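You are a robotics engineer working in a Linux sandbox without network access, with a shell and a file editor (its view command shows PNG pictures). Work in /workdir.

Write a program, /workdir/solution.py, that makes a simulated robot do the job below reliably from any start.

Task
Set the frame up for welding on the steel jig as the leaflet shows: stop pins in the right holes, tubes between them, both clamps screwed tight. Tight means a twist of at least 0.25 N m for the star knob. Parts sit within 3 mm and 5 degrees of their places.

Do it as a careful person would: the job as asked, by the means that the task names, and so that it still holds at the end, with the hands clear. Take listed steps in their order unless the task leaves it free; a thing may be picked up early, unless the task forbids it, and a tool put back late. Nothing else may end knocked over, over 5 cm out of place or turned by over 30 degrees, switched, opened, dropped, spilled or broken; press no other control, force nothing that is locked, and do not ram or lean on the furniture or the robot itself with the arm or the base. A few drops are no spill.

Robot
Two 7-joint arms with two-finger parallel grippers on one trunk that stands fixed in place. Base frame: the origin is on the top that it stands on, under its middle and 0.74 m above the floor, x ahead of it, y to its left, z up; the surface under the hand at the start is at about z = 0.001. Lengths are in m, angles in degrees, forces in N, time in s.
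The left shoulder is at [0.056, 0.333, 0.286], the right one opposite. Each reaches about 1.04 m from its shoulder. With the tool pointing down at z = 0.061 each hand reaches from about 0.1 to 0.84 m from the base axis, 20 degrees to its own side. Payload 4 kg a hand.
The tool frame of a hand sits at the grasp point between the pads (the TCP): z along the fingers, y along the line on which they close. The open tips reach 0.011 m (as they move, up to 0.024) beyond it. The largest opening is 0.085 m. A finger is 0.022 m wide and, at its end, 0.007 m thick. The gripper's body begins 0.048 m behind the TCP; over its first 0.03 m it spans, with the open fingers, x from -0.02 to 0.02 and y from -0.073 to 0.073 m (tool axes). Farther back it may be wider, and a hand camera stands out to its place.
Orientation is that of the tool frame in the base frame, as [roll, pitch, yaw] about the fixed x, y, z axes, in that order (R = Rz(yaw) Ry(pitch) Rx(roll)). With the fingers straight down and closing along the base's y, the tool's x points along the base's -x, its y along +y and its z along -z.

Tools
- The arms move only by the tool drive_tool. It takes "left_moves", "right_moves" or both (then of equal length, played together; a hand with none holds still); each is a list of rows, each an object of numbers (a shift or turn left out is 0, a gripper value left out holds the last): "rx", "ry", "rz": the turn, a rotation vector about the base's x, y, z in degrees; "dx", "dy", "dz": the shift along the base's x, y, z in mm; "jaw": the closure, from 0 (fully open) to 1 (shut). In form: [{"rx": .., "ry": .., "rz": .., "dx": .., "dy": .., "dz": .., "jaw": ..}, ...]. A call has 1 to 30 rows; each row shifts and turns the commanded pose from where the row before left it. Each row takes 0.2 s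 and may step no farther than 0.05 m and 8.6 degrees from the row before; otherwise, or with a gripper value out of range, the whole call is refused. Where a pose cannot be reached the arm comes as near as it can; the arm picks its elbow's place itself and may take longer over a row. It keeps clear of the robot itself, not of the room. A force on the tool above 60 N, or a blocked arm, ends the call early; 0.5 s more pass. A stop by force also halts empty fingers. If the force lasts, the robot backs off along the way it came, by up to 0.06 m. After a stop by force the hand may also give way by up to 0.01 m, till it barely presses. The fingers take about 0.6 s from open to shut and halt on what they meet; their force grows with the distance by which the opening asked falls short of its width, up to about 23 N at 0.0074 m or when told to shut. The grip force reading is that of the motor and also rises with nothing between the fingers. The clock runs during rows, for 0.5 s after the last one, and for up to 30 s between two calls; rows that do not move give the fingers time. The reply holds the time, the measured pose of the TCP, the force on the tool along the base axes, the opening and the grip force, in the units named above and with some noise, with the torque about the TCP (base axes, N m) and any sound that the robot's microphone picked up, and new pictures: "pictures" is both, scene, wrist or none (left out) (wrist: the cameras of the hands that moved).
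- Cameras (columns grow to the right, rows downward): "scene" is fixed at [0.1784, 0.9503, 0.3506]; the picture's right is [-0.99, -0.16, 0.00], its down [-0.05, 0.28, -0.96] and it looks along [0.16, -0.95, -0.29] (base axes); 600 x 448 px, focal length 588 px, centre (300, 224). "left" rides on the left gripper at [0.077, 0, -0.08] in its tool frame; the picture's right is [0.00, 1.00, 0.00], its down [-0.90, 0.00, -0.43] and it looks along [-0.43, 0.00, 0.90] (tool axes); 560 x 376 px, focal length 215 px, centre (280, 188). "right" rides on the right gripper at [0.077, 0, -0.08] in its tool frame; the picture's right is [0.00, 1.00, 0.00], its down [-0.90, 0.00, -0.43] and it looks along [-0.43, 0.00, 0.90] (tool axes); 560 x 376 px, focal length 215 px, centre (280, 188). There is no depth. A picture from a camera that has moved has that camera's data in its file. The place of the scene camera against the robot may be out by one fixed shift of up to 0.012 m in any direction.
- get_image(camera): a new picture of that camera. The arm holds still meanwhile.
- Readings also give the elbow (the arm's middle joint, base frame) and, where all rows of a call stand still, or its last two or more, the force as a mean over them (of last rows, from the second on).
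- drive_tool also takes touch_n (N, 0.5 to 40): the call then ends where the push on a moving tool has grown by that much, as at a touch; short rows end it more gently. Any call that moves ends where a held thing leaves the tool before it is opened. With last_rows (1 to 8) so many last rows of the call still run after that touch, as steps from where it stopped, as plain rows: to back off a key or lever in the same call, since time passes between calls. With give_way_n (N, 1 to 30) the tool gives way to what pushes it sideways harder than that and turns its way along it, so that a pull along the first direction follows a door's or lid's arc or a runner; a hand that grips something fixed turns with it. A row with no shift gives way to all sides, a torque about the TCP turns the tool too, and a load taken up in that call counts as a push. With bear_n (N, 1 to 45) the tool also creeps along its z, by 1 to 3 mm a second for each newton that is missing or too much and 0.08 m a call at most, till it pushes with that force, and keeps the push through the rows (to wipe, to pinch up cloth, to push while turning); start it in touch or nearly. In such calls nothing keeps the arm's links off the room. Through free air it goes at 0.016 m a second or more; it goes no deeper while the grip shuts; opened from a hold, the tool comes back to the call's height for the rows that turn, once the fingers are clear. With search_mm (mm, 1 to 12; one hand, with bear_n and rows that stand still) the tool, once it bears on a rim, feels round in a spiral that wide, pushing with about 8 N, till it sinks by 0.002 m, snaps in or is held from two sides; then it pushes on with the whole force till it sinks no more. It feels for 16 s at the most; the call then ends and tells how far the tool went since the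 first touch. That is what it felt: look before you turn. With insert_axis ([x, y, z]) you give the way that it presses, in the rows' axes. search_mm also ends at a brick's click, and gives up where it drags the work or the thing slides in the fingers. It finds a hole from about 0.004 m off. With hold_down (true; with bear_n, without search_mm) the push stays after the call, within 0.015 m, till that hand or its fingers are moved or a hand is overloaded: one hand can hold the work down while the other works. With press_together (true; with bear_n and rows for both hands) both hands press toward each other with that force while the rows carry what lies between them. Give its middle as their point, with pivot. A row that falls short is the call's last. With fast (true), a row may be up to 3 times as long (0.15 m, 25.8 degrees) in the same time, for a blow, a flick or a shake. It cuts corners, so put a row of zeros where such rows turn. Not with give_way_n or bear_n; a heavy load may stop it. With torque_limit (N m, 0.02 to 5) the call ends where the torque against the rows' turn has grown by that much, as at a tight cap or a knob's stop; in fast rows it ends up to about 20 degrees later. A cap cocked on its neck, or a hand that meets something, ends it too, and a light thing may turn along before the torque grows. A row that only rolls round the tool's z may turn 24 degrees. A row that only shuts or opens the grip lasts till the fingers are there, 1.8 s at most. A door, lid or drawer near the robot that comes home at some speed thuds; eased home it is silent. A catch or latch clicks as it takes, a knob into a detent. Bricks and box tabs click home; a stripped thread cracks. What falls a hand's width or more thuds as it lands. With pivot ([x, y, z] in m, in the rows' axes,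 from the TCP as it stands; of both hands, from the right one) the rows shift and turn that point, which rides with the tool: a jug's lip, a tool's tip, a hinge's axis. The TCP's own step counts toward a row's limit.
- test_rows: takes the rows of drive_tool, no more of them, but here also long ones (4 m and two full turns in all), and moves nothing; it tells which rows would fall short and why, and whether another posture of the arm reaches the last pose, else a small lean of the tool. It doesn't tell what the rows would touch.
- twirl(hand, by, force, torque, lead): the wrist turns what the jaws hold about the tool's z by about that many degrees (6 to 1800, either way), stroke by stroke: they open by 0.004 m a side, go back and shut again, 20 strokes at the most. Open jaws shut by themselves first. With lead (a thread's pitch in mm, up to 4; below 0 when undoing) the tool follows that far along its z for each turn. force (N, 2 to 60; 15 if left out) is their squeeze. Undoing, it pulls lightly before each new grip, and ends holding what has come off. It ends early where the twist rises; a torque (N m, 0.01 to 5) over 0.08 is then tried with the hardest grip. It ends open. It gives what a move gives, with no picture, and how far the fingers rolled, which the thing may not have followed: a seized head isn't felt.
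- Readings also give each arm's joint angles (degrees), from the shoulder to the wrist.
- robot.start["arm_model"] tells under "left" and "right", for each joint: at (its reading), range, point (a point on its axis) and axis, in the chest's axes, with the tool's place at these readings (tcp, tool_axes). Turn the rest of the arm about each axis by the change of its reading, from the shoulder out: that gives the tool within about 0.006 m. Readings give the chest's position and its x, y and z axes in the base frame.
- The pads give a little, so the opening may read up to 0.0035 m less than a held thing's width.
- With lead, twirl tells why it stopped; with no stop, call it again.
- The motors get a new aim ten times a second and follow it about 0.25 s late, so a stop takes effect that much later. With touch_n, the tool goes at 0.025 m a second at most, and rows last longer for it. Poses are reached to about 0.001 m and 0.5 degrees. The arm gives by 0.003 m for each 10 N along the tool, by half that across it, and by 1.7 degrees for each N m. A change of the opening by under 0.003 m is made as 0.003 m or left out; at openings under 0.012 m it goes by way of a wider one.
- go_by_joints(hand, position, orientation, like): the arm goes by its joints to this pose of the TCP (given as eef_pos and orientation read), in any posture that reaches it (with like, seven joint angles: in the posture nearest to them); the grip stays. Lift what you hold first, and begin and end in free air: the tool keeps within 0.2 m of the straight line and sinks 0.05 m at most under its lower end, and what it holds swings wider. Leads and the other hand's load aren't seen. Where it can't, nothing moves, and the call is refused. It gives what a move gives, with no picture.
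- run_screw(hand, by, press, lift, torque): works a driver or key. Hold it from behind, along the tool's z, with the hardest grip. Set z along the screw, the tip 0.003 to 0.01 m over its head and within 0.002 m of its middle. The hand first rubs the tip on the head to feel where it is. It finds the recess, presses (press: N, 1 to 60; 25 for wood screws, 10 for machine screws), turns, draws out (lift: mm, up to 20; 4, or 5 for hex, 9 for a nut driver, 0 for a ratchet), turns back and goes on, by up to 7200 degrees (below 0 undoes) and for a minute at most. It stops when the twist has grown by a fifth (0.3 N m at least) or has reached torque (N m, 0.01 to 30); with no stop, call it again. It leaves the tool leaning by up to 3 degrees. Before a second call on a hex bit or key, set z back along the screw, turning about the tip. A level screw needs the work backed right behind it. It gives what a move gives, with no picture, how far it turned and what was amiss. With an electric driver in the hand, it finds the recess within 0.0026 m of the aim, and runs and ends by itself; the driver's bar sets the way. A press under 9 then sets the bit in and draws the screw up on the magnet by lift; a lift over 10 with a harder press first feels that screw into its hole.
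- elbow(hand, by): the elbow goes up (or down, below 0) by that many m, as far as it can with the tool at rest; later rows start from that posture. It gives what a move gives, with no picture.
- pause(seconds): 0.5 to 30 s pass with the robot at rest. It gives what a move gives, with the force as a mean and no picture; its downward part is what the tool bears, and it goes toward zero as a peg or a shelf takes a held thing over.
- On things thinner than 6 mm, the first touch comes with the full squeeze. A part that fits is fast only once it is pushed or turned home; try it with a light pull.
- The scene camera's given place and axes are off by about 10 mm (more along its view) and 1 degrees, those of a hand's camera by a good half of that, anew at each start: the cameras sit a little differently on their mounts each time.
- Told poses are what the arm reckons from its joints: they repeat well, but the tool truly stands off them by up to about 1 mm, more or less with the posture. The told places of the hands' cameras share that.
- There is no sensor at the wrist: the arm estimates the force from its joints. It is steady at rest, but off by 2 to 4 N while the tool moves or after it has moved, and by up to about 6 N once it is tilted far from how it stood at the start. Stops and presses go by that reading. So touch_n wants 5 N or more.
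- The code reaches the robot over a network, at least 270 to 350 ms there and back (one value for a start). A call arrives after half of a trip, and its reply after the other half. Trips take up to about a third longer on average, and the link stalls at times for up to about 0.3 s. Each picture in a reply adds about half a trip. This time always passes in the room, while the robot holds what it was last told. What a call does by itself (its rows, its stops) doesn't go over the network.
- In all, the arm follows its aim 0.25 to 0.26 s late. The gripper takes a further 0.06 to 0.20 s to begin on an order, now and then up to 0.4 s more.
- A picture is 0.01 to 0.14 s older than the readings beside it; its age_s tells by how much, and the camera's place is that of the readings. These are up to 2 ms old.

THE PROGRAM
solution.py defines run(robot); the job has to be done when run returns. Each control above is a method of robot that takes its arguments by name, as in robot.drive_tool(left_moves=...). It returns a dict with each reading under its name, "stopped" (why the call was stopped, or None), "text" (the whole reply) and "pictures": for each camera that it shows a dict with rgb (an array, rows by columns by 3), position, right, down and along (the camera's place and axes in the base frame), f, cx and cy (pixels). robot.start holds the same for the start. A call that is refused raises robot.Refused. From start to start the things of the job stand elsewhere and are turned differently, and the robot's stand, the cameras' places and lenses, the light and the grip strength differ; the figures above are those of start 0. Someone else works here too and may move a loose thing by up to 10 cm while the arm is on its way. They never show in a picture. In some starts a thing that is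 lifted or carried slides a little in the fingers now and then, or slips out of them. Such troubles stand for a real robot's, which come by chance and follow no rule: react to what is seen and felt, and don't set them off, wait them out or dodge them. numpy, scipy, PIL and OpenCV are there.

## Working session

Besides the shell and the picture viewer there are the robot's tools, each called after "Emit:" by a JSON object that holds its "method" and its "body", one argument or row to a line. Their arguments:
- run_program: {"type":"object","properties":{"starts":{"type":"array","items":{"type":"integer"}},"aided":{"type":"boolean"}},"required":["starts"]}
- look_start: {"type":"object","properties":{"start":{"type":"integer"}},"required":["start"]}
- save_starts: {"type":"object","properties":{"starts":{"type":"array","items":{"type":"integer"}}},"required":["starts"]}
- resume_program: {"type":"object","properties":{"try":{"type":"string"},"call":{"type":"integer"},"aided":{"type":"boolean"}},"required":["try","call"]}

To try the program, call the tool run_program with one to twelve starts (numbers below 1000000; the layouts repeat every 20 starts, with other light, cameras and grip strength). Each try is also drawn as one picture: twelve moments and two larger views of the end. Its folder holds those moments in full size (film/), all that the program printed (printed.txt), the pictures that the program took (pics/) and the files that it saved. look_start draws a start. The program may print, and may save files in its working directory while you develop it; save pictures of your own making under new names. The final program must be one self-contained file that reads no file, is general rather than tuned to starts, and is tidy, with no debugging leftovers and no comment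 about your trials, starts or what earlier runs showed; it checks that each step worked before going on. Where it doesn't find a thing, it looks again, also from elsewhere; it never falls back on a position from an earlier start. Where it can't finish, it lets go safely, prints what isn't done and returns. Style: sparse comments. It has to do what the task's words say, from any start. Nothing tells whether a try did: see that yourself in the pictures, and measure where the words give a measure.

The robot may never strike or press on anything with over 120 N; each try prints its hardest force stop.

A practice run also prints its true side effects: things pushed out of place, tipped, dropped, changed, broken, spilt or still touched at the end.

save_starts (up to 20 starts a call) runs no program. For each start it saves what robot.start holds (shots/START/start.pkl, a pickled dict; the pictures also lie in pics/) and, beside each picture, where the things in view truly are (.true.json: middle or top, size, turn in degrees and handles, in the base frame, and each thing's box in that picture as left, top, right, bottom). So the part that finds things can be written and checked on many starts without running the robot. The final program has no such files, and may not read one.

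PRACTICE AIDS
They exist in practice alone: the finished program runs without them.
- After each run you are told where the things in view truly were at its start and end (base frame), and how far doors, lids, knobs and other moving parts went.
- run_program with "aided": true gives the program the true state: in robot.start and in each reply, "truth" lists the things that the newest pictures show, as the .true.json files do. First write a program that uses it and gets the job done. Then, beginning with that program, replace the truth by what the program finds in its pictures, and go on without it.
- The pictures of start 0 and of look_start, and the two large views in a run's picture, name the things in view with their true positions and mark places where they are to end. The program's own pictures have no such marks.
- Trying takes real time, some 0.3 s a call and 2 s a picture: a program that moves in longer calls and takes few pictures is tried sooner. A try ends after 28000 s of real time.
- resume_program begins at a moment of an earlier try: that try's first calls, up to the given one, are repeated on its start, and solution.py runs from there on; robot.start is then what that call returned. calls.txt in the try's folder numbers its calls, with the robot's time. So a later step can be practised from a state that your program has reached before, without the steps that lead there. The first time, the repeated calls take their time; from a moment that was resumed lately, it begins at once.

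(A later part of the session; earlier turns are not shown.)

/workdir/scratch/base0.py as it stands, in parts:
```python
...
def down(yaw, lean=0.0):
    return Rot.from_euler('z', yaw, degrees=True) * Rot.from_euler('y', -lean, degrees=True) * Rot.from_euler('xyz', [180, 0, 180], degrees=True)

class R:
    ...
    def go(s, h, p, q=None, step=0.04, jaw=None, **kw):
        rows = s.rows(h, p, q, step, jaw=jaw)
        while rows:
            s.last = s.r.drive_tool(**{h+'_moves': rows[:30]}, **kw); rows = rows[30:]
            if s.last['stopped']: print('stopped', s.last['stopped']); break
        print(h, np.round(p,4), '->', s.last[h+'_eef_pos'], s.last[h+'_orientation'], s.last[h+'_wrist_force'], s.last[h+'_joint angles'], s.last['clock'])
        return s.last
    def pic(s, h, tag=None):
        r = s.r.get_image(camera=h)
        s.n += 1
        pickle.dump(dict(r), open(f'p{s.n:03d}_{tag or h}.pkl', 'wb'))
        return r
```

View /workdir/scratch/leafA.png

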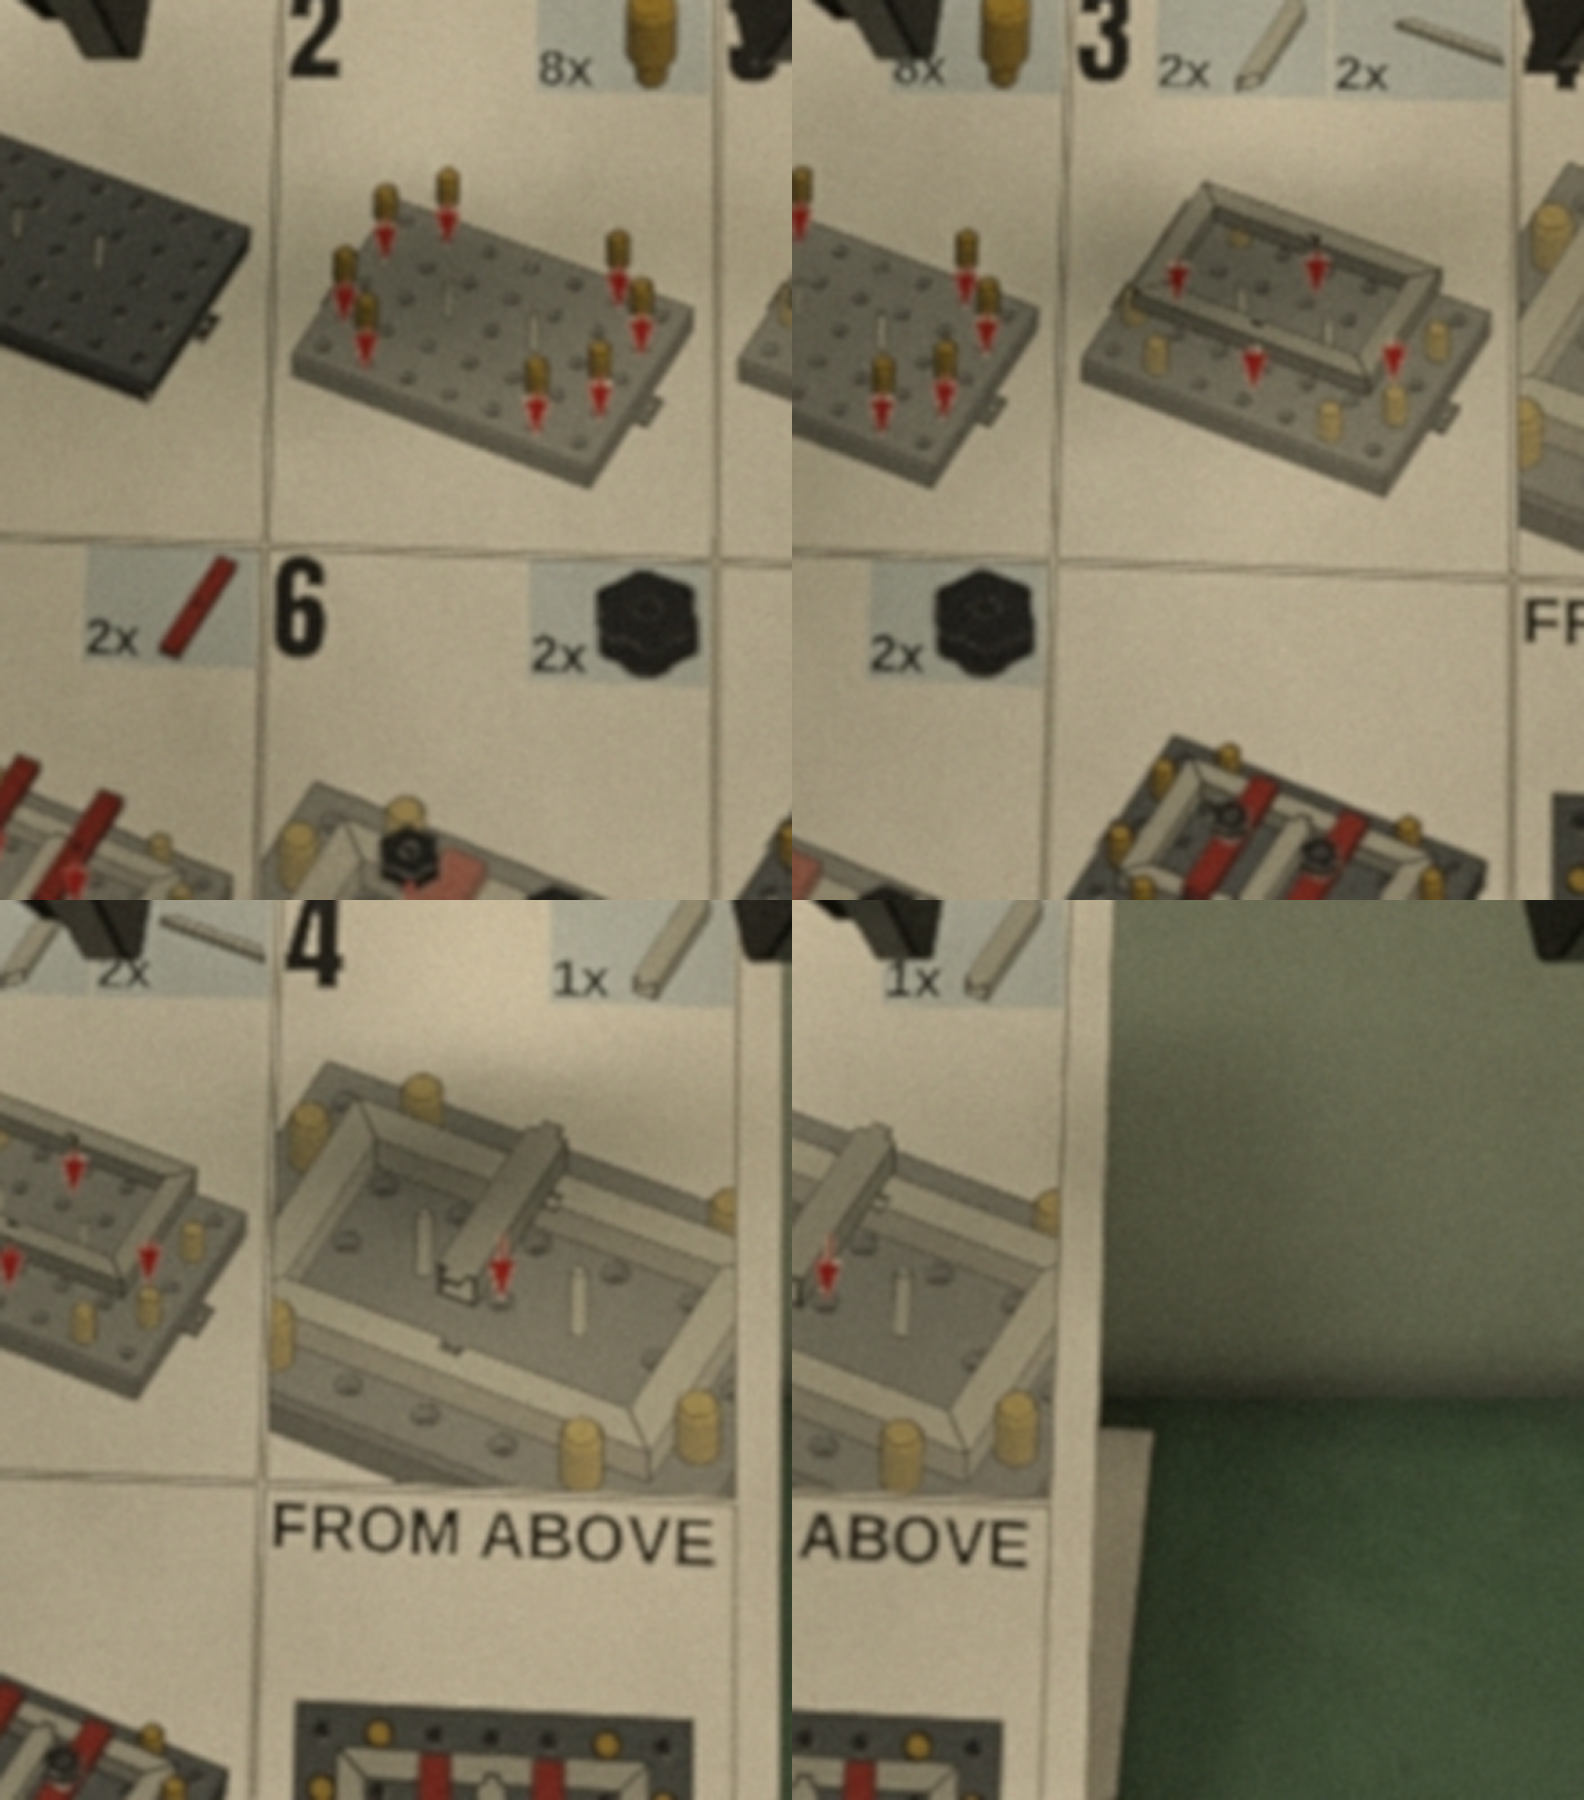

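View /workdir/scratch/leafB.png

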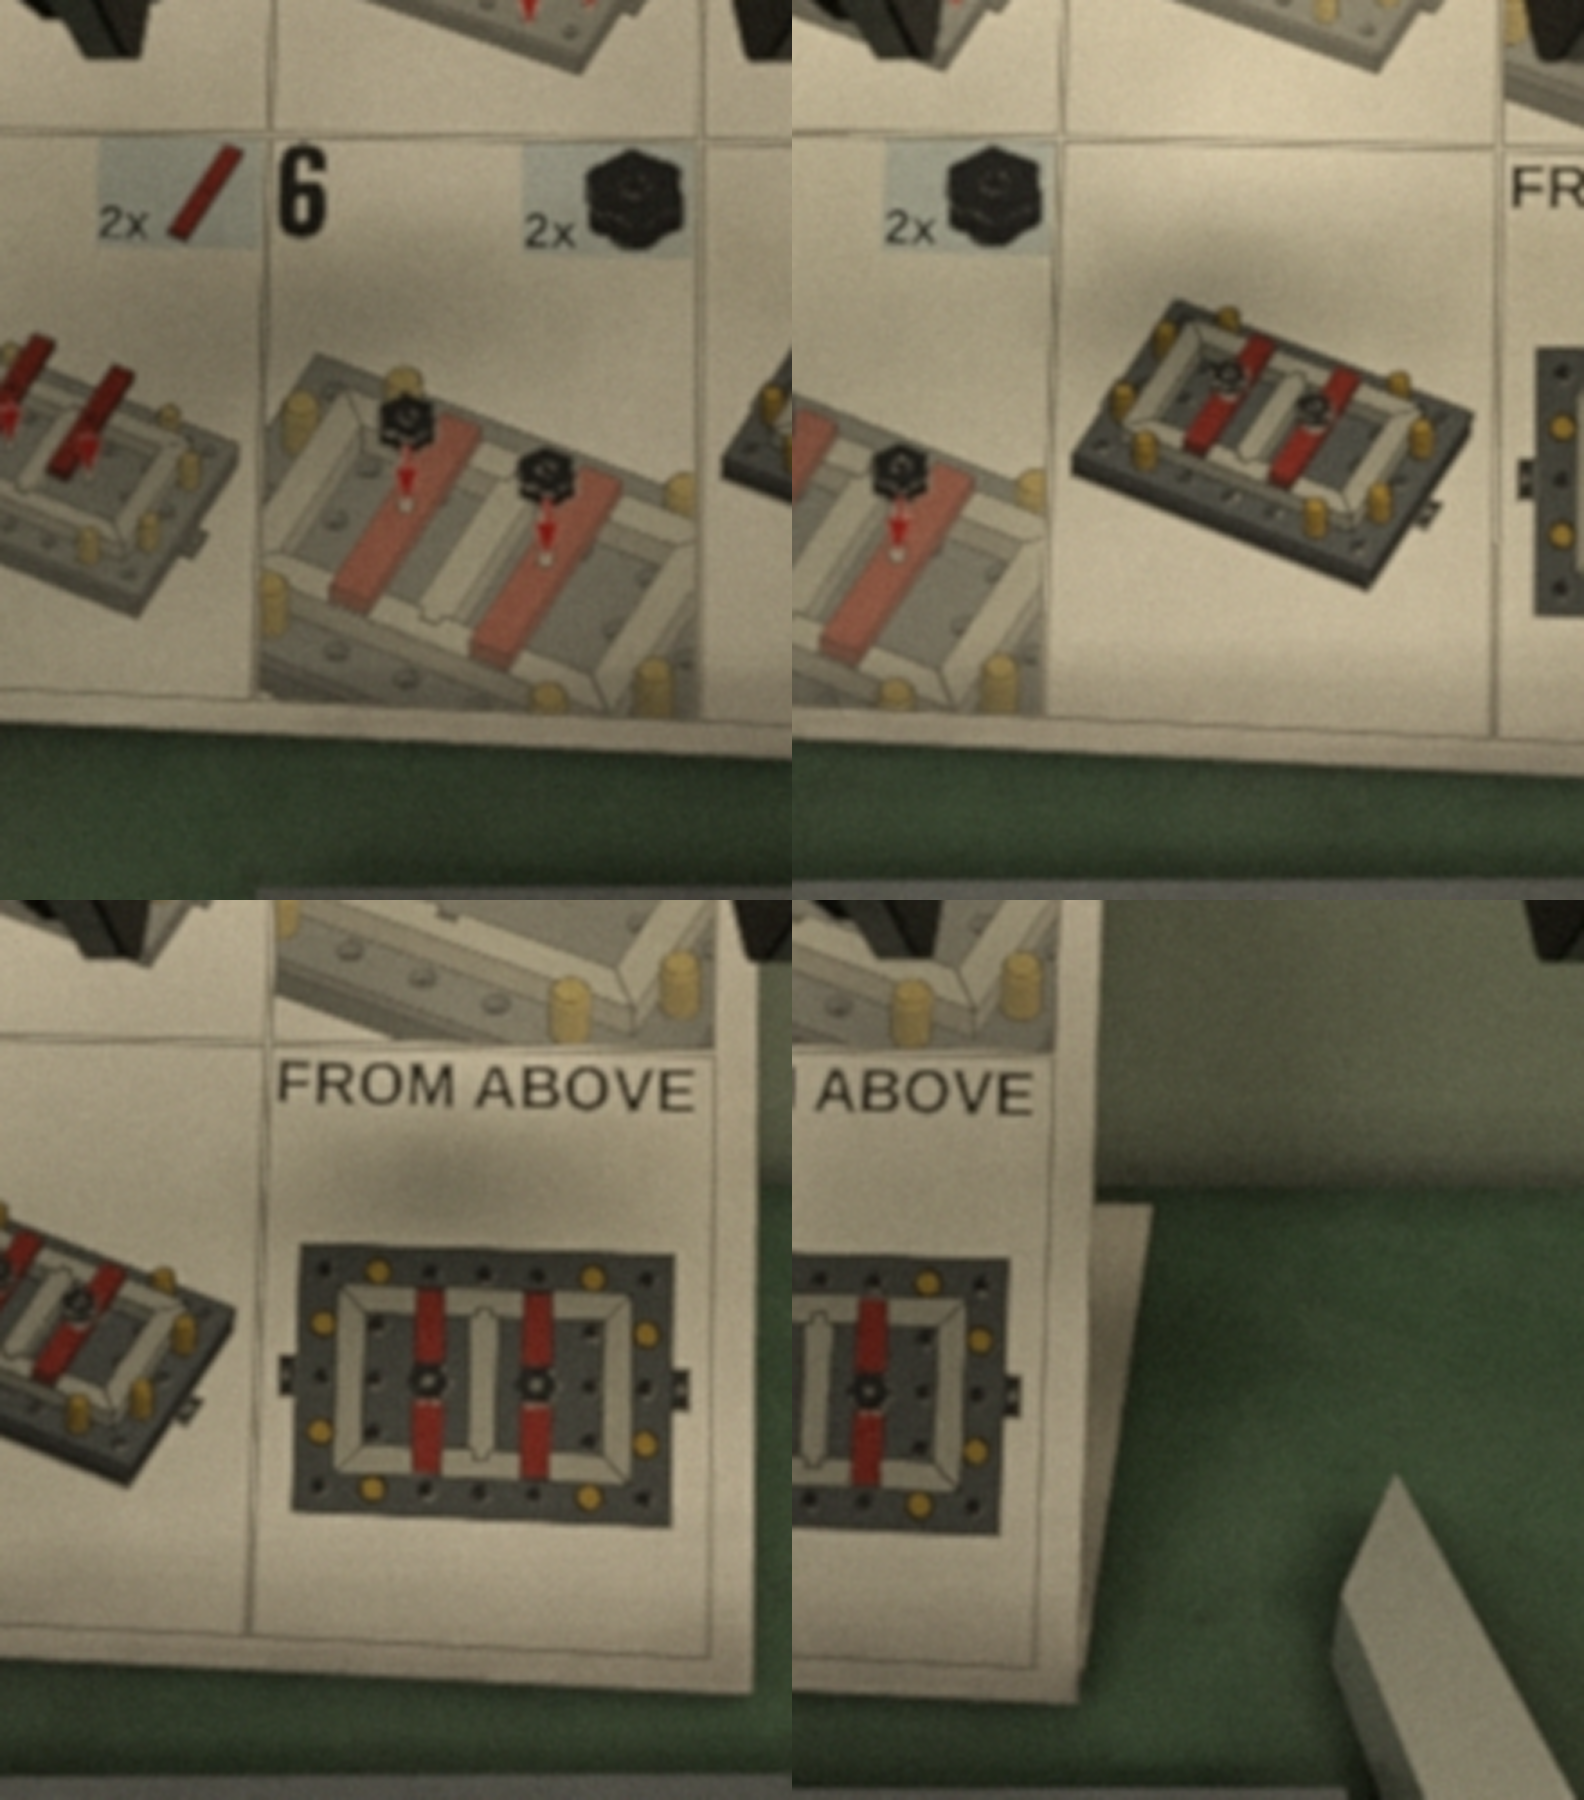

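```bash
cd /workdir
cat scratch/base0.py > solution.py; cat >> solution.py <<'E'

def run(robot):
    s = R(robot)
    def show(tag, h='right'):
        print(tag, s.last[h+'_eef_pos'], s.last[h+'_orientation'], s.last[h+'_wrist_force'], s.last[h+'_finger_gap'], s.last['clock'])
    s.go('right', [0.36, 0.0, 0.25], down(-10))
    for i in range(3):
        s.last = robot.drive_tool(right_moves=[{}]); show('zero')
    for i in range(3):
        s.last = robot.pause(seconds=0.5); show('pause')
    for i in range(5):
        s.last = robot.drive_tool(right_moves=[{'dx': 0.3}]); show('+0.3x')
    for i in range(5):
        s.last = robot.drive_tool(right_moves=[{'dy': -0.5, 'rz': 0.2}]); show('-0.5y')
    for j in (0.2, 0.4, 0.5, 0.6, 0.7, 0.8, 1.0, 0.0):
        s.last = robot.drive_tool(right_moves=[{'jaw': j}]); show(f'jaw {j}')
        if j in (0.5, 0.7, 1.0): s.pic('right', f'jaw{j}')
    for p, yaw, lean in [((0.36, 0, 0.25), -10, 0), ((0.36, 0, 0.25), -10, -20), ((0.36, 0, 0.13), -10, 0), ((0.39, -0.03, 0.15), -90, 0), ((0.39, -0.03, 0.25), -90, 0),
                   ((0.39, 0, 0.25), -180, 0), ((0.39, 0, 0.15), -180, 0), ((0.39, 0.03, 0.15), -265, 0), ((0.39, 0.03, 0.25), -265, 0)]:
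        s.go('right', p, down(yaw, lean)); s.pic('right', 'cal')
    s.go('right', (0.39, 0.0, 0.25), down(-150))
    s.go('right', (0.43, -0.33, 0.2), down(-90)); s.pic('right', 'tubes')
    s.go('right', (0.43, -0.33, 0.1), down(-90)); s.pic('right', 'tubes')
    s.go('right', (0.43, -0.23, 0.08), down(-90)); s.pic('right', 'tubes')
    s.go('right', (0.44, -0.425, 0.06), down(-62)); s.pic('right', 'cross')
    s.go('right', (0.25, -0.37, 0.08), down(-120)); s.pic('right', 'bar')
    s.go('right', (0.35, -0.4, 0.3), down(-120))
    s.go('left', (0.39, 0.33, 0.15), down(45)); s.pic('left', 'pins')
    s.go('left', (0.518, 0.448, 0.06), down(90)); s.pic('left', 'knob')
    s.go('left', (0.39, 0.33, 0.25), down(45))
    for p, yaw, lean in [((0.36, 0, 0.25), 10, 0), ((0.36, 0, 0.25), 10, -20), ((0.36, 0, 0.13), 10, 0), ((0.39, 0.03, 0.15), 90, 0), ((0.39, 0.03, 0.25), 90, 0),
                   ((0.39, 0, 0.25), 180, 0), ((0.39, 0, 0.15), 180, 0), ((0.39, -0.03, 0.15), 265, 0), ((0.39, -0.03, 0.25), 265, 0)]:
        s.go('left', p, down(yaw, lean)); s.pic('left', 'cal')
E
sed -i "s/pickle.dump(dict(r), open/pickle.dump(dict(r, last=dict(s.last)), open/" solution.py scratch/base0.py
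```

```text
(no output)
```

Emit:
{"method": "run_program", "body": {
  "starts": [0]
}}

```text
start 0: the program ran to its end; ended at 112 s after 81 calls; force stops 0; side effects: none; picture: runs/004_start0/film.png
truly, at the start (base frame, m): stop pin middle [0.288, 0.364, 0.035], turned -90.0 degrees; stop pin middle [0.35, 0.364, 0.035], turned -90.0 degrees; stop pin middle [0.412, 0.364, 0.035], turned -90.0 degrees; stop pin middle [0.474, 0.364, 0.035], turned -90.0 degrees; stop pin middle [0.288, 0.306, 0.035], turned -90.0 degrees; stop pin middle [0.35, 0.306, 0.035], turned -90.0 degrees; stop pin middle [0.412, 0.306, 0.035], turned -90.0 degrees; stop pin middle [0.474, 0.306, 0.035], turned -90.0 degrees; long tube middle [0.296, 0.225, 0.013], turned -172.0 degrees; short tube middle [0.409, -0.299, 0.013], turned 1.0 degrees; long tube middle [0.438, -0.215, 0.013], turned 13.0 degrees; short tube middle [0.427, -0.349, 0.013], turned 3.0 degrees; cross tube middle [0.442, -0.425, 0.013], turned -62.0 degrees; clamp bar middle [0.187, -0.166, 0.008], turned 108.0 degrees; clamp bar middle [0.21, -0.37, 0.008], turned -120.0 degrees; star knob middle [0.518, 0.448, 0.014], turned 143.0 degrees
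truly, at the end (base frame, m): stop pin middle [0.288, 0.364, 0.035], turned -90.0 degrees; stop pin middle [0.35, 0.364, 0.035], turned -90.0 degrees; stop pin middle [0.412, 0.364, 0.035], turned -90.0 degrees; stop pin middle [0.474, 0.364, 0.035], turned -90.0 degrees; stop pin middle [0.288, 0.306, 0.035], turned -90.0 degrees; stop pin middle [0.35, 0.306, 0.035], turned -90.0 degrees; stop pin middle [0.412, 0.306, 0.035], turned -90.0 degrees; stop pin middle [0.474, 0.306, 0.035], turned -90.0 degrees; long tube middle [0.296, 0.225, 0.013], turned -172.0 degrees; short tube middle [0.409, -0.299, 0.013], turned 1.0 degrees; long tube middle [0.438, -0.215, 0.013], turned 13.0 degrees; short tube middle [0.427, -0.349, 0.013], turned 3.0 degrees; cross tube middle [0.442, -0.425, 0.013], turned -62.0 degrees; clamp bar middle [0.187, -0.166, 0.008], turned 108.0 degrees; clamp bar middle [0.21, -0.37, 0.008], turned -120.0 degrees; star knob middle [0.518, 0.448, 0.014], turned 143.0 degrees
43 -0.33  0.2 ] -> [0.43, -0.3305, 0.1999] [-179.8, -0.3, 90.1] [2.7, 1.3, -0.6] [7.5, 15.7, 10.1, 109.8, -3.7, 55.1, 94.5] 64.1
right [ 0.43 -0.33  0.1 ] -> [0.4303, -0.3296, 0.0995] [179.9, 0.2, 89.9] [2.6, 1.4, -1.0] [6.0, 26.1, 8.1, 118.2, -5.7, 36.1, 95.7] 66.3
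right [ 0.43 -0.23  0.08] -> [0.4298, -0.2295, 0.0804] [179.9, 0.4, 89.8] [2.1, 0.7, -2.1] [21.6, 29.7, 8.6, 116.8, -6.9, 33.9, 81.4] 68.4
right [ 0.44  -0.425  0.06 ] -> [0.4395, -0.4263, 0.0599] [-179.7, -0.5, 118.2] [2.0, 1.8, -1.4] [-16.1, 33.3, -2.1, 115.3, 1.9, 31.9, 130.9] 71.0
right [ 0.25 -0.37  0.08] -> [0.2784, -0.3777, 0.0773] [179.7, -0.1, 68.3] [1.0, 1.1, -1.0] [-7.2, 17.6, 6.8, 145.1, -7.1, 17.2, 88.7] 74.0
right [ 0.35 -0.4   0.3 ] -> [0.3494, -0.4001, 0.3002] [-179.9, 0.0, 60.4] [2.9, 2.6, -1.6] [-2.9, -0.4, 10.9, 108.4, 0.1, 72.1, 74.2] 76.8
left [0.39 0.33 0.15] -> [0.3893, 0.3303, 0.1501] [-179.9, 0.0, -134.8] [-1.0, -1.6, 1.6] [-48.2, 32.3, -67.3, 119.8, 37.9, 53.1, 94.3] 78.9
left [0.518 0.448 0.06 ] -> [0.5192, 0.4476, 0.0602] [180.0, -0.1, -90.2] [-1.7, -0.3, 0.3] [-40.2, 48.2, -42.0, 98.4, 40.6, 49.8, 70.3] 81.7
left [0.39 0.33 0.25] -> [0.389, 0.3295, 0.2492] [180.0, 0.3, -135.0] [-0.6, -0.5, 0.0] [-59.2, 23.9, -79.4, 109.2, 25.7, 68.1, 105.7] 84.7
left [0.36 0.   0.25] -> [0.361, 0.0013, 0.2517] [179.8, -0.3, -170.1] [0.2, 0.2, -0.5] [8.2, 37.0, -67.0, 88.6, 34.3, 77.7, 91.5] 88.1
left [0.36 0.   0.25] -> [0.36, -0.0008, 0.2487] [-179.7, -19.9, -170.0] [-1.6, 0.2, 0.1] [4.0, 48.4, -70.2, 78.0, 25.3, 86.6, 99.8] 90.9
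left [0.36 0.   0.13] -> [0.3596, -0.0001, 0.1305] [179.9, -0.1, -169.8] [-0.9, -0.3, 0.1] [12.3, 44.7, -58.6, 100.1, 43.2, 61.1, 83.6] 93.0
left [0.39 0.03 0.15] -> [0.3894, 0.0304, 0.149] [179.8, -0.1, -90.1] [-1.2, -2.1, 0.8] [15.8, 34.9, -40.0, 99.2, 26.2, 55.7, 24.2] 96.6
left [0.39 0.03 0.25] -> [0.3903, 0.0299, 0.2506] [-179.8, 0.1, -90.2] [-0.8, -1.4, -1.1] [13.6, 27.7, -43.6, 89.4, 20.0, 70.9, 29.6] 98.6
left [0.39 0.   0.25] -> [0.3902, -0.0002, 0.25] [180.0, 0.4, 0.1] [-0.4, 0.5, -0.3] [30.6, 26.2, -21.5, 85.3, 9.6, 70.6, -53.5] 102.7
left [0.39 0.   0.15] -> [0.3895, 0.0002, 0.1505] [-179.9, -0.1, 0.0] [-1.8, 0.9, 0.8] [31.3, 32.6, -20.8, 95.6, 13.8, 54.4, -57.2] 104.7
left [ 0.39 -0.03  0.15] -> [0.3897, -0.0296, 0.1503] [179.8, -0.1, 85.0] [0.1, 0.6, -0.1] [49.4, 32.9, 3.0, 91.8, -1.7, 55.2, -130.9] 108.5
left [ 0.39 -0.03  0.25] -> [0.3903, -0.0296, 0.2501] [179.7, 0.0, 85.1] [0.9, 0.0, 0.5] [49.8, 26.7, 3.7, 82.1, -1.5, 71.0, -131.1] 110.8
```

```bash
cd /workdir; d=$(ls -d runs/* | tail -1); cat $d/printed.txt | cut -c1-220; ls $d
```

```text
right [0.36 0.   0.25] -> [0.3602, 0.0004, 0.2497] [-180.0, -0.2, 169.8] [2.4, 1.2, -0.5] [46.9, 21.7, -0.8, 90.3, 0.2, 68.2, 122.1] 1.5
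zero [0.3603, -0.0001, 0.2502] [-180.0, -0.2, 169.9] [2.5, 1.3, -0.6] 0.0853 2.6
zero [0.3604, -0.0001, 0.2501] [-180.0, -0.2, 169.9] [2.5, 1.3, -0.7] 0.0853 3.7
zero [0.3604, -0.0001, 0.2502] [-180.0, -0.2, 169.9] [2.6, 1.3, -0.7] 0.0853 4.8
pause [0.3603, -0.0001, 0.2502] [-180.0, -0.2, 169.9] [2.6, 1.2, -0.6] 0.0853 6.2
pause [0.3604, -0.0001, 0.2502] [-180.0, -0.2, 169.9] [2.5, 1.2, -0.6] 0.0853 7.7
pause [0.3603, -0.0001, 0.2502] [-180.0, -0.2, 169.9] [2.4, 1.3, -0.6] 0.0853 9.1
+0.3x [0.3603, -0.0001, 0.2502] [-180.0, -0.2, 169.9] [2.6, 1.1, -0.7] 0.0853 10.2
+0.3x [0.3603, -0.0001, 0.2502] [-180.0, -0.2, 169.9] [2.7, 1.3, -0.7] 0.0853 11.2
+0.3x [0.3613, -0.0, 0.25] [-180.0, -0.2, 169.9] [3.0, 1.4, -1.0] 0.0853 12.3
+0.3x [0.3612, -0.0, 0.2499] [-180.0, -0.2, 169.9] [2.9, 1.4, -1.0] 0.0853 13.4
+0.3x [0.3612, -0.0, 0.2499] [-180.0, -0.2, 169.9] [3.0, 1.4, -1.1] 0.0853 14.6
-0.5y [0.3617, -0.001, 0.2498] [-180.0, -0.2, 169.9] [2.8, 1.5, -1.1] 0.0853 15.7
-0.5y [0.3616, -0.001, 0.2498] [180.0, -0.2, 170.4] [2.5, 1.8, -1.3] 0.0853 16.8
-0.5y [0.3618, -0.0022, 0.2499] [180.0, -0.2, 170.3] [2.5, 2.0, -1.4] 0.0853 18.2
-0.5y [0.3618, -0.0021, 0.2499] [179.9, -0.2, 170.9] [2.8, 1.8, -1.0] 0.0853 19.3
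-0.5y [0.3618, -0.003, 0.2498] [179.9, -0.2, 170.8] [3.5, 1.5, -1.5] 0.0853 20.4
jaw 0.2 [0.3618, -0.0029, 0.2499] [179.9, -0.2, 170.9] [3.7, 1.6, -1.5] 0.068 21.8
jaw 0.4 [0.3618, -0.0029, 0.2499] [179.9, -0.2, 170.9] [3.6, 1.5, -1.4] 0.0512 23.1
jaw 0.5 [0.3618, -0.0029, 0.2498] [179.9, -0.2, 170.9] [3.6, 1.6, -1.5] 0.042 24.4
jaw 0.6 [0.3618, -0.0029, 0.2498] [179.9, -0.2, 170.8] [3.6, 1.5, -1.4] 0.034 26.2
jaw 0.7 [0.3618, -0.0029, 0.2497] [179.9, -0.2, 170.8] [3.4, 1.5, -1.4] 0.0253 27.7
jaw 0.8 [0.3618, -0.0029, 0.2497] [179.9, -0.2, 170.8] [3.5, 1.5, -1.5] 0.0173 29.6
jaw 1.0 [0.3618, -0.0029, 0.2497] [179.9, -0.2, 170.8] [3.5, 1.7, -1.4] 0.0 31.1
jaw 0.0 [0.3618, -0.0029, 0.2496] [179.9, -0.2, 170.8] [3.8, 1.4, -1.5] 0.0853 33.5
right [0.36 0.   0.25] -> [0.36, 0.0003, 0.2502] [179.9, -0.1, 170.4] [2.7, 1.1, -1.3] [46.8, 21.6, -1.0, 90.4, 0.2, 68.1, 122.6] 34.5
right [0.36 0.   0.25] -> [0.3601, -0.0007, 0.25] [-179.8, -19.6, 169.9] [0.8, 2.2, -1.9] [36.3, 30.6, -2.2, 79.2, -13.4, 83.7, 134.7] 36.6
right [0.36 0.   0.13] -> [0.3601, 0.001, 0.1303] [-179.8, -0.1, 169.8] [2.0, 0.1, -2.5] [49.5, 30.3, 2.6, 101.4, -1.7, 48.5, 123.8] 39.0
right [ 0.39 -0.03  0.15] -> [0.3893, -0.0303, 0.1504] [179.9, -0.2, 89.8] [2.6, 1.9, -3.1] [59.2, 29.3, 24.8, 101.2, -15.1, 52.5, 61.9] 42.6
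right [ 0.39 -0.03  0.25] -> [0.39, -0.0304, 0.2498] [180.0, 0.1, 90.0] [2.2, 0.7, -3.3] [59.9, 22.3, 25.5, 91.1, -10.0, 68.9, 57.6] 44.8
right [0.39 0.   0.25] -> [0.3905, 0.0002, 0.2499] [-179.9, 0.1, 0.2] [2.2, 0.2, -2.0] [75.2, 28.9, 47.9, 87.5, -22.1, 73.4, -24.4] 48.6
right [0.39 0.   0.15] -> [0.39, -0.0009, 0.1494] [-180.0, -0.1, -0.1] [2.2, -0.4, -1.2] [72.3, 35.3, 42.8, 97.4, -27.4, 58.2, -20.1] 50.8
right [0.39 0.03 0.15] -> [0.3895, 0.0308, 0.151] [179.8, -0.1, -84.9] [2.0, -0.2, -2.0] [83.4, 45.7, 63.5, 92.8, -43.2, 69.5, -95.5] 54.5
right [0.39 0.03 0.25] -> [0.3905, 0.029, 0.2504] [-179.9, 0.1, -84.9] [2.1, 0.8, -1.3] [85.0, 39.1, 68.4, 83.6, -36.4, 81.7, -100.8] 56.8
right [0.39 0.   0.25] -> [0.39, 0.0008, 0.25] [179.9, 0.2, 30.0] [2.2, 1.8, -0.6] [71.1, 27.4, 40.4, 87.1, -18.2, 72.4, 1.7] 61.4
right [ 0.43 -0.33  0.2 ] -> [0.43, -0.3305, 0.1999] [-179.8, -0.3, 90.1] [2.7, 1.3, -0.6] [7.5, 15.7, 10.1, 109.8, -3.7, 55.1, 94.5] 64.1
right [ 0.43 -0.33  0.1 ] -> [0.4303, -0.3296, 0.0995] [179.9, 0.2, 89.9] [2.6, 1.4, -1.0] [6.0, 26.1, 8.1, 118.2, -5.7, 36.1, 95.7] 66.3
right [ 0.43 -0.23  0.08] -> [0.4298, -0.2295, 0.0804] [179.9, 0.4, 89.8] [2.1, 0.7, -2.1] [21.6, 29.7, 8.6, 116.8, -6.9, 33.9, 81.4] 68.4
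right [ 0.44  -0.425  0.06 ] -> [0.4395, -0.4263, 0.0599] [-179.7, -0.5, 118.2] [2.0, 1.8, -1.4] [-16.1, 33.3, -2.1, 115.3, 1.9, 31.9, 130.9] 71.0
right [ 0.25 -0.37  0.08] -> [0.2784, -0.3777, 0.0773] [179.7, -0.1, 68.3] [1.0, 1.1, -1.0] [-7.2, 17.6, 6.8, 145.1, -7.1, 17.2, 88.7] 74.0
right [ 0.35 -0.4   0.3 ] -> [0.3494, -0.4001, 0.3002] [-179.9, 0.0, 60.4] [2.9, 2.6, -1.6] [-2.9, -0.4, 10.9, 108.4, 0.1, 72.1, 74.2] 76.8
left [0.39 0.33 0.15] -> [0.3893, 0.3303, 0.1501] [-179.9, 0.0, -134.8] [-1.0, -1.6, 1.6] [-48.2, 32.3, -67.3, 119.8, 37.9, 53.1, 94.3] 78.9
left [0.518 0.448 0.06 ] -> [0.5192, 0.4476, 0.0602] [180.0, -0.1, -90.2] [-1.7, -0.3, 0.3] [-40.2, 48.2, -42.0, 98.4, 40.6, 49.8, 70.3] 81.7
left [0.39 0.33 0.25] -> [0.389, 0.3295, 0.2492] [180.0, 0.3, -135.0] [-0.6, -0.5, 0.0] [-59.2, 23.9, -79.4, 109.2, 25.7, 68.1, 105.7] 84.7
left [0.36 0.   0.25] -> [0.361, 0.0013, 0.2517] [179.8, -0.3, -170.1] [0.2, 0.2, -0.5] [8.2, 37.0, -67.0, 88.6, 34.3, 77.7, 91.5] 88.1
left [0.36 0.   0.25] -> [0.36, -0.0008, 0.2487] [-179.7, -19.9, -170.0] [-1.6, 0.2, 0.1] [4.0, 48.4, -70.2, 78.0, 25.3, 86.6, 99.8] 90.9
left [0.36 0.   0.13] -> [0.3596, -0.0001, 0.1305] [179.9, -0.1, -169.8] [-0.9, -0.3, 0.1] [12.3, 44.7, -58.6, 100.1, 43.2, 61.1, 83.6] 93.0
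left [0.39 0.03 0.15] -> [0.3894, 0.0304, 0.149] [179.8, -0.1, -90.1] [-1.2, -2.1, 0.8] [15.8, 34.9, -40.0, 99.2, 26.2, 55.7, 24.2] 96.6
left [0.39 0.03 0.25] -> [0.3903, 0.0299, 0.2506] [-179.8, 0.1, -90.2] [-0.8, -1.4, -1.1] [13.6, 27.7, -43.6, 89.4, 20.0, 70.9, 29.6] 98.6
left [0.39 0.   0.25] -> [0.3902, -0.0002, 0.25] [180.0, 0.4, 0.1] [-0.4, 0.5, -0.3] [30.6, 26.2, -21.5, 85.3, 9.6, 70.6, -53.5] 102.7
left [0.39 0.   0.15] -> [0.3895, 0.0002, 0.1505] [-179.9, -0.1, 0.0] [-1.8, 0.9, 0.8] [31.3, 32.6, -20.8, 95.6, 13.8, 54.4, -57.2] 104.7
left [ 0.39 -0.03  0.15] -> [0.3897, -0.0296, 0.1503] [179.8, -0.1, 85.0] [0.1, 0.6, -0.1] [49.4, 32.9, 3.0, 91.8, -1.7, 55.2, -130.9] 108.5
left [ 0.39 -0.03  0.25] -> [0.3903, -0.0296, 0.2501] [179.7, 0.0, 85.1] [0.9, 0.0, 0.5] [49.8, 26.7, 3.7, 82.1, -1.5, 71.0, -131.1] 110.8
calls.txt
film
film.png
p001_jaw0.5.pkl
p002_jaw0.7.pkl
p003_jaw1.0.pkl
p004_cal.pkl
p005_cal.pkl
p006_cal.pkl
p007_cal.pkl
p008_cal.pkl
p009_cal.pkl
p010_cal.pkl
p011_cal.pkl
p012_cal.pkl
p013_tubes.pkl
p014_tubes.pkl
p015_tubes.pkl
p016_cross.pkl
p017_bar.pkl
p018_pins.pkl
p019_knob.pkl
p020_cal.pkl
p021_cal.pkl
p022_cal.pkl
p023_cal.pkl
p024_cal.pkl
p025_cal.pkl
p026_cal.pkl
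p027_cal.pkl
p028_cal.pkl
pics
printed.txt
solution.py
```

```bash
cd /workdir; cat > scratch/mont.py <<'E'
import sys, pickle, numpy as np, cv2, glob
def mont(ims, cols, out, sc=1):
    ims=[cv2.resize(i,None,fx=sc,fy=sc,interpolation=cv2.INTER_CUBIC if sc>1 else cv2.INTER_AREA) for i in ims]
    h=max(i.shape[0] for i in ims); w=max(i.shape[1] for i in ims)
    M=np.zeros((h*((len(ims)+cols-1)//cols),w*cols,3),np.uint8)
    for k,i in enumerate(ims): M[(k//cols)*h:(k//cols)*h+i.shape[0],(k%cols)*w:(k%cols)*w+i.shape[1]]=i
    cv2.imwrite(out,M[:,:,::-1])
def load(f):
    if f.endswith('.png'): return np.ascontiguousarray(cv2.imread(f)[:,:,::-1])
    return list(pickle.load(open(f,'rb'))['pictures'].values())[0]['rgb']
if __name__=='__main__':
    mont([load(f) for f in sys.argv[3:]], int(sys.argv[1]), 'scratch/v.png', float(sys.argv[2]))
E
d=runs/004_start0; python3 scratch/mont.py 3 1 $d/p002* $d/p006* $d/p007* $d/p010* $d/p014* $d/p015* $d/p016* $d/p017* $d/p018* $d/p019* $d/p023* $d/p021*
```

```text
(no output)
```

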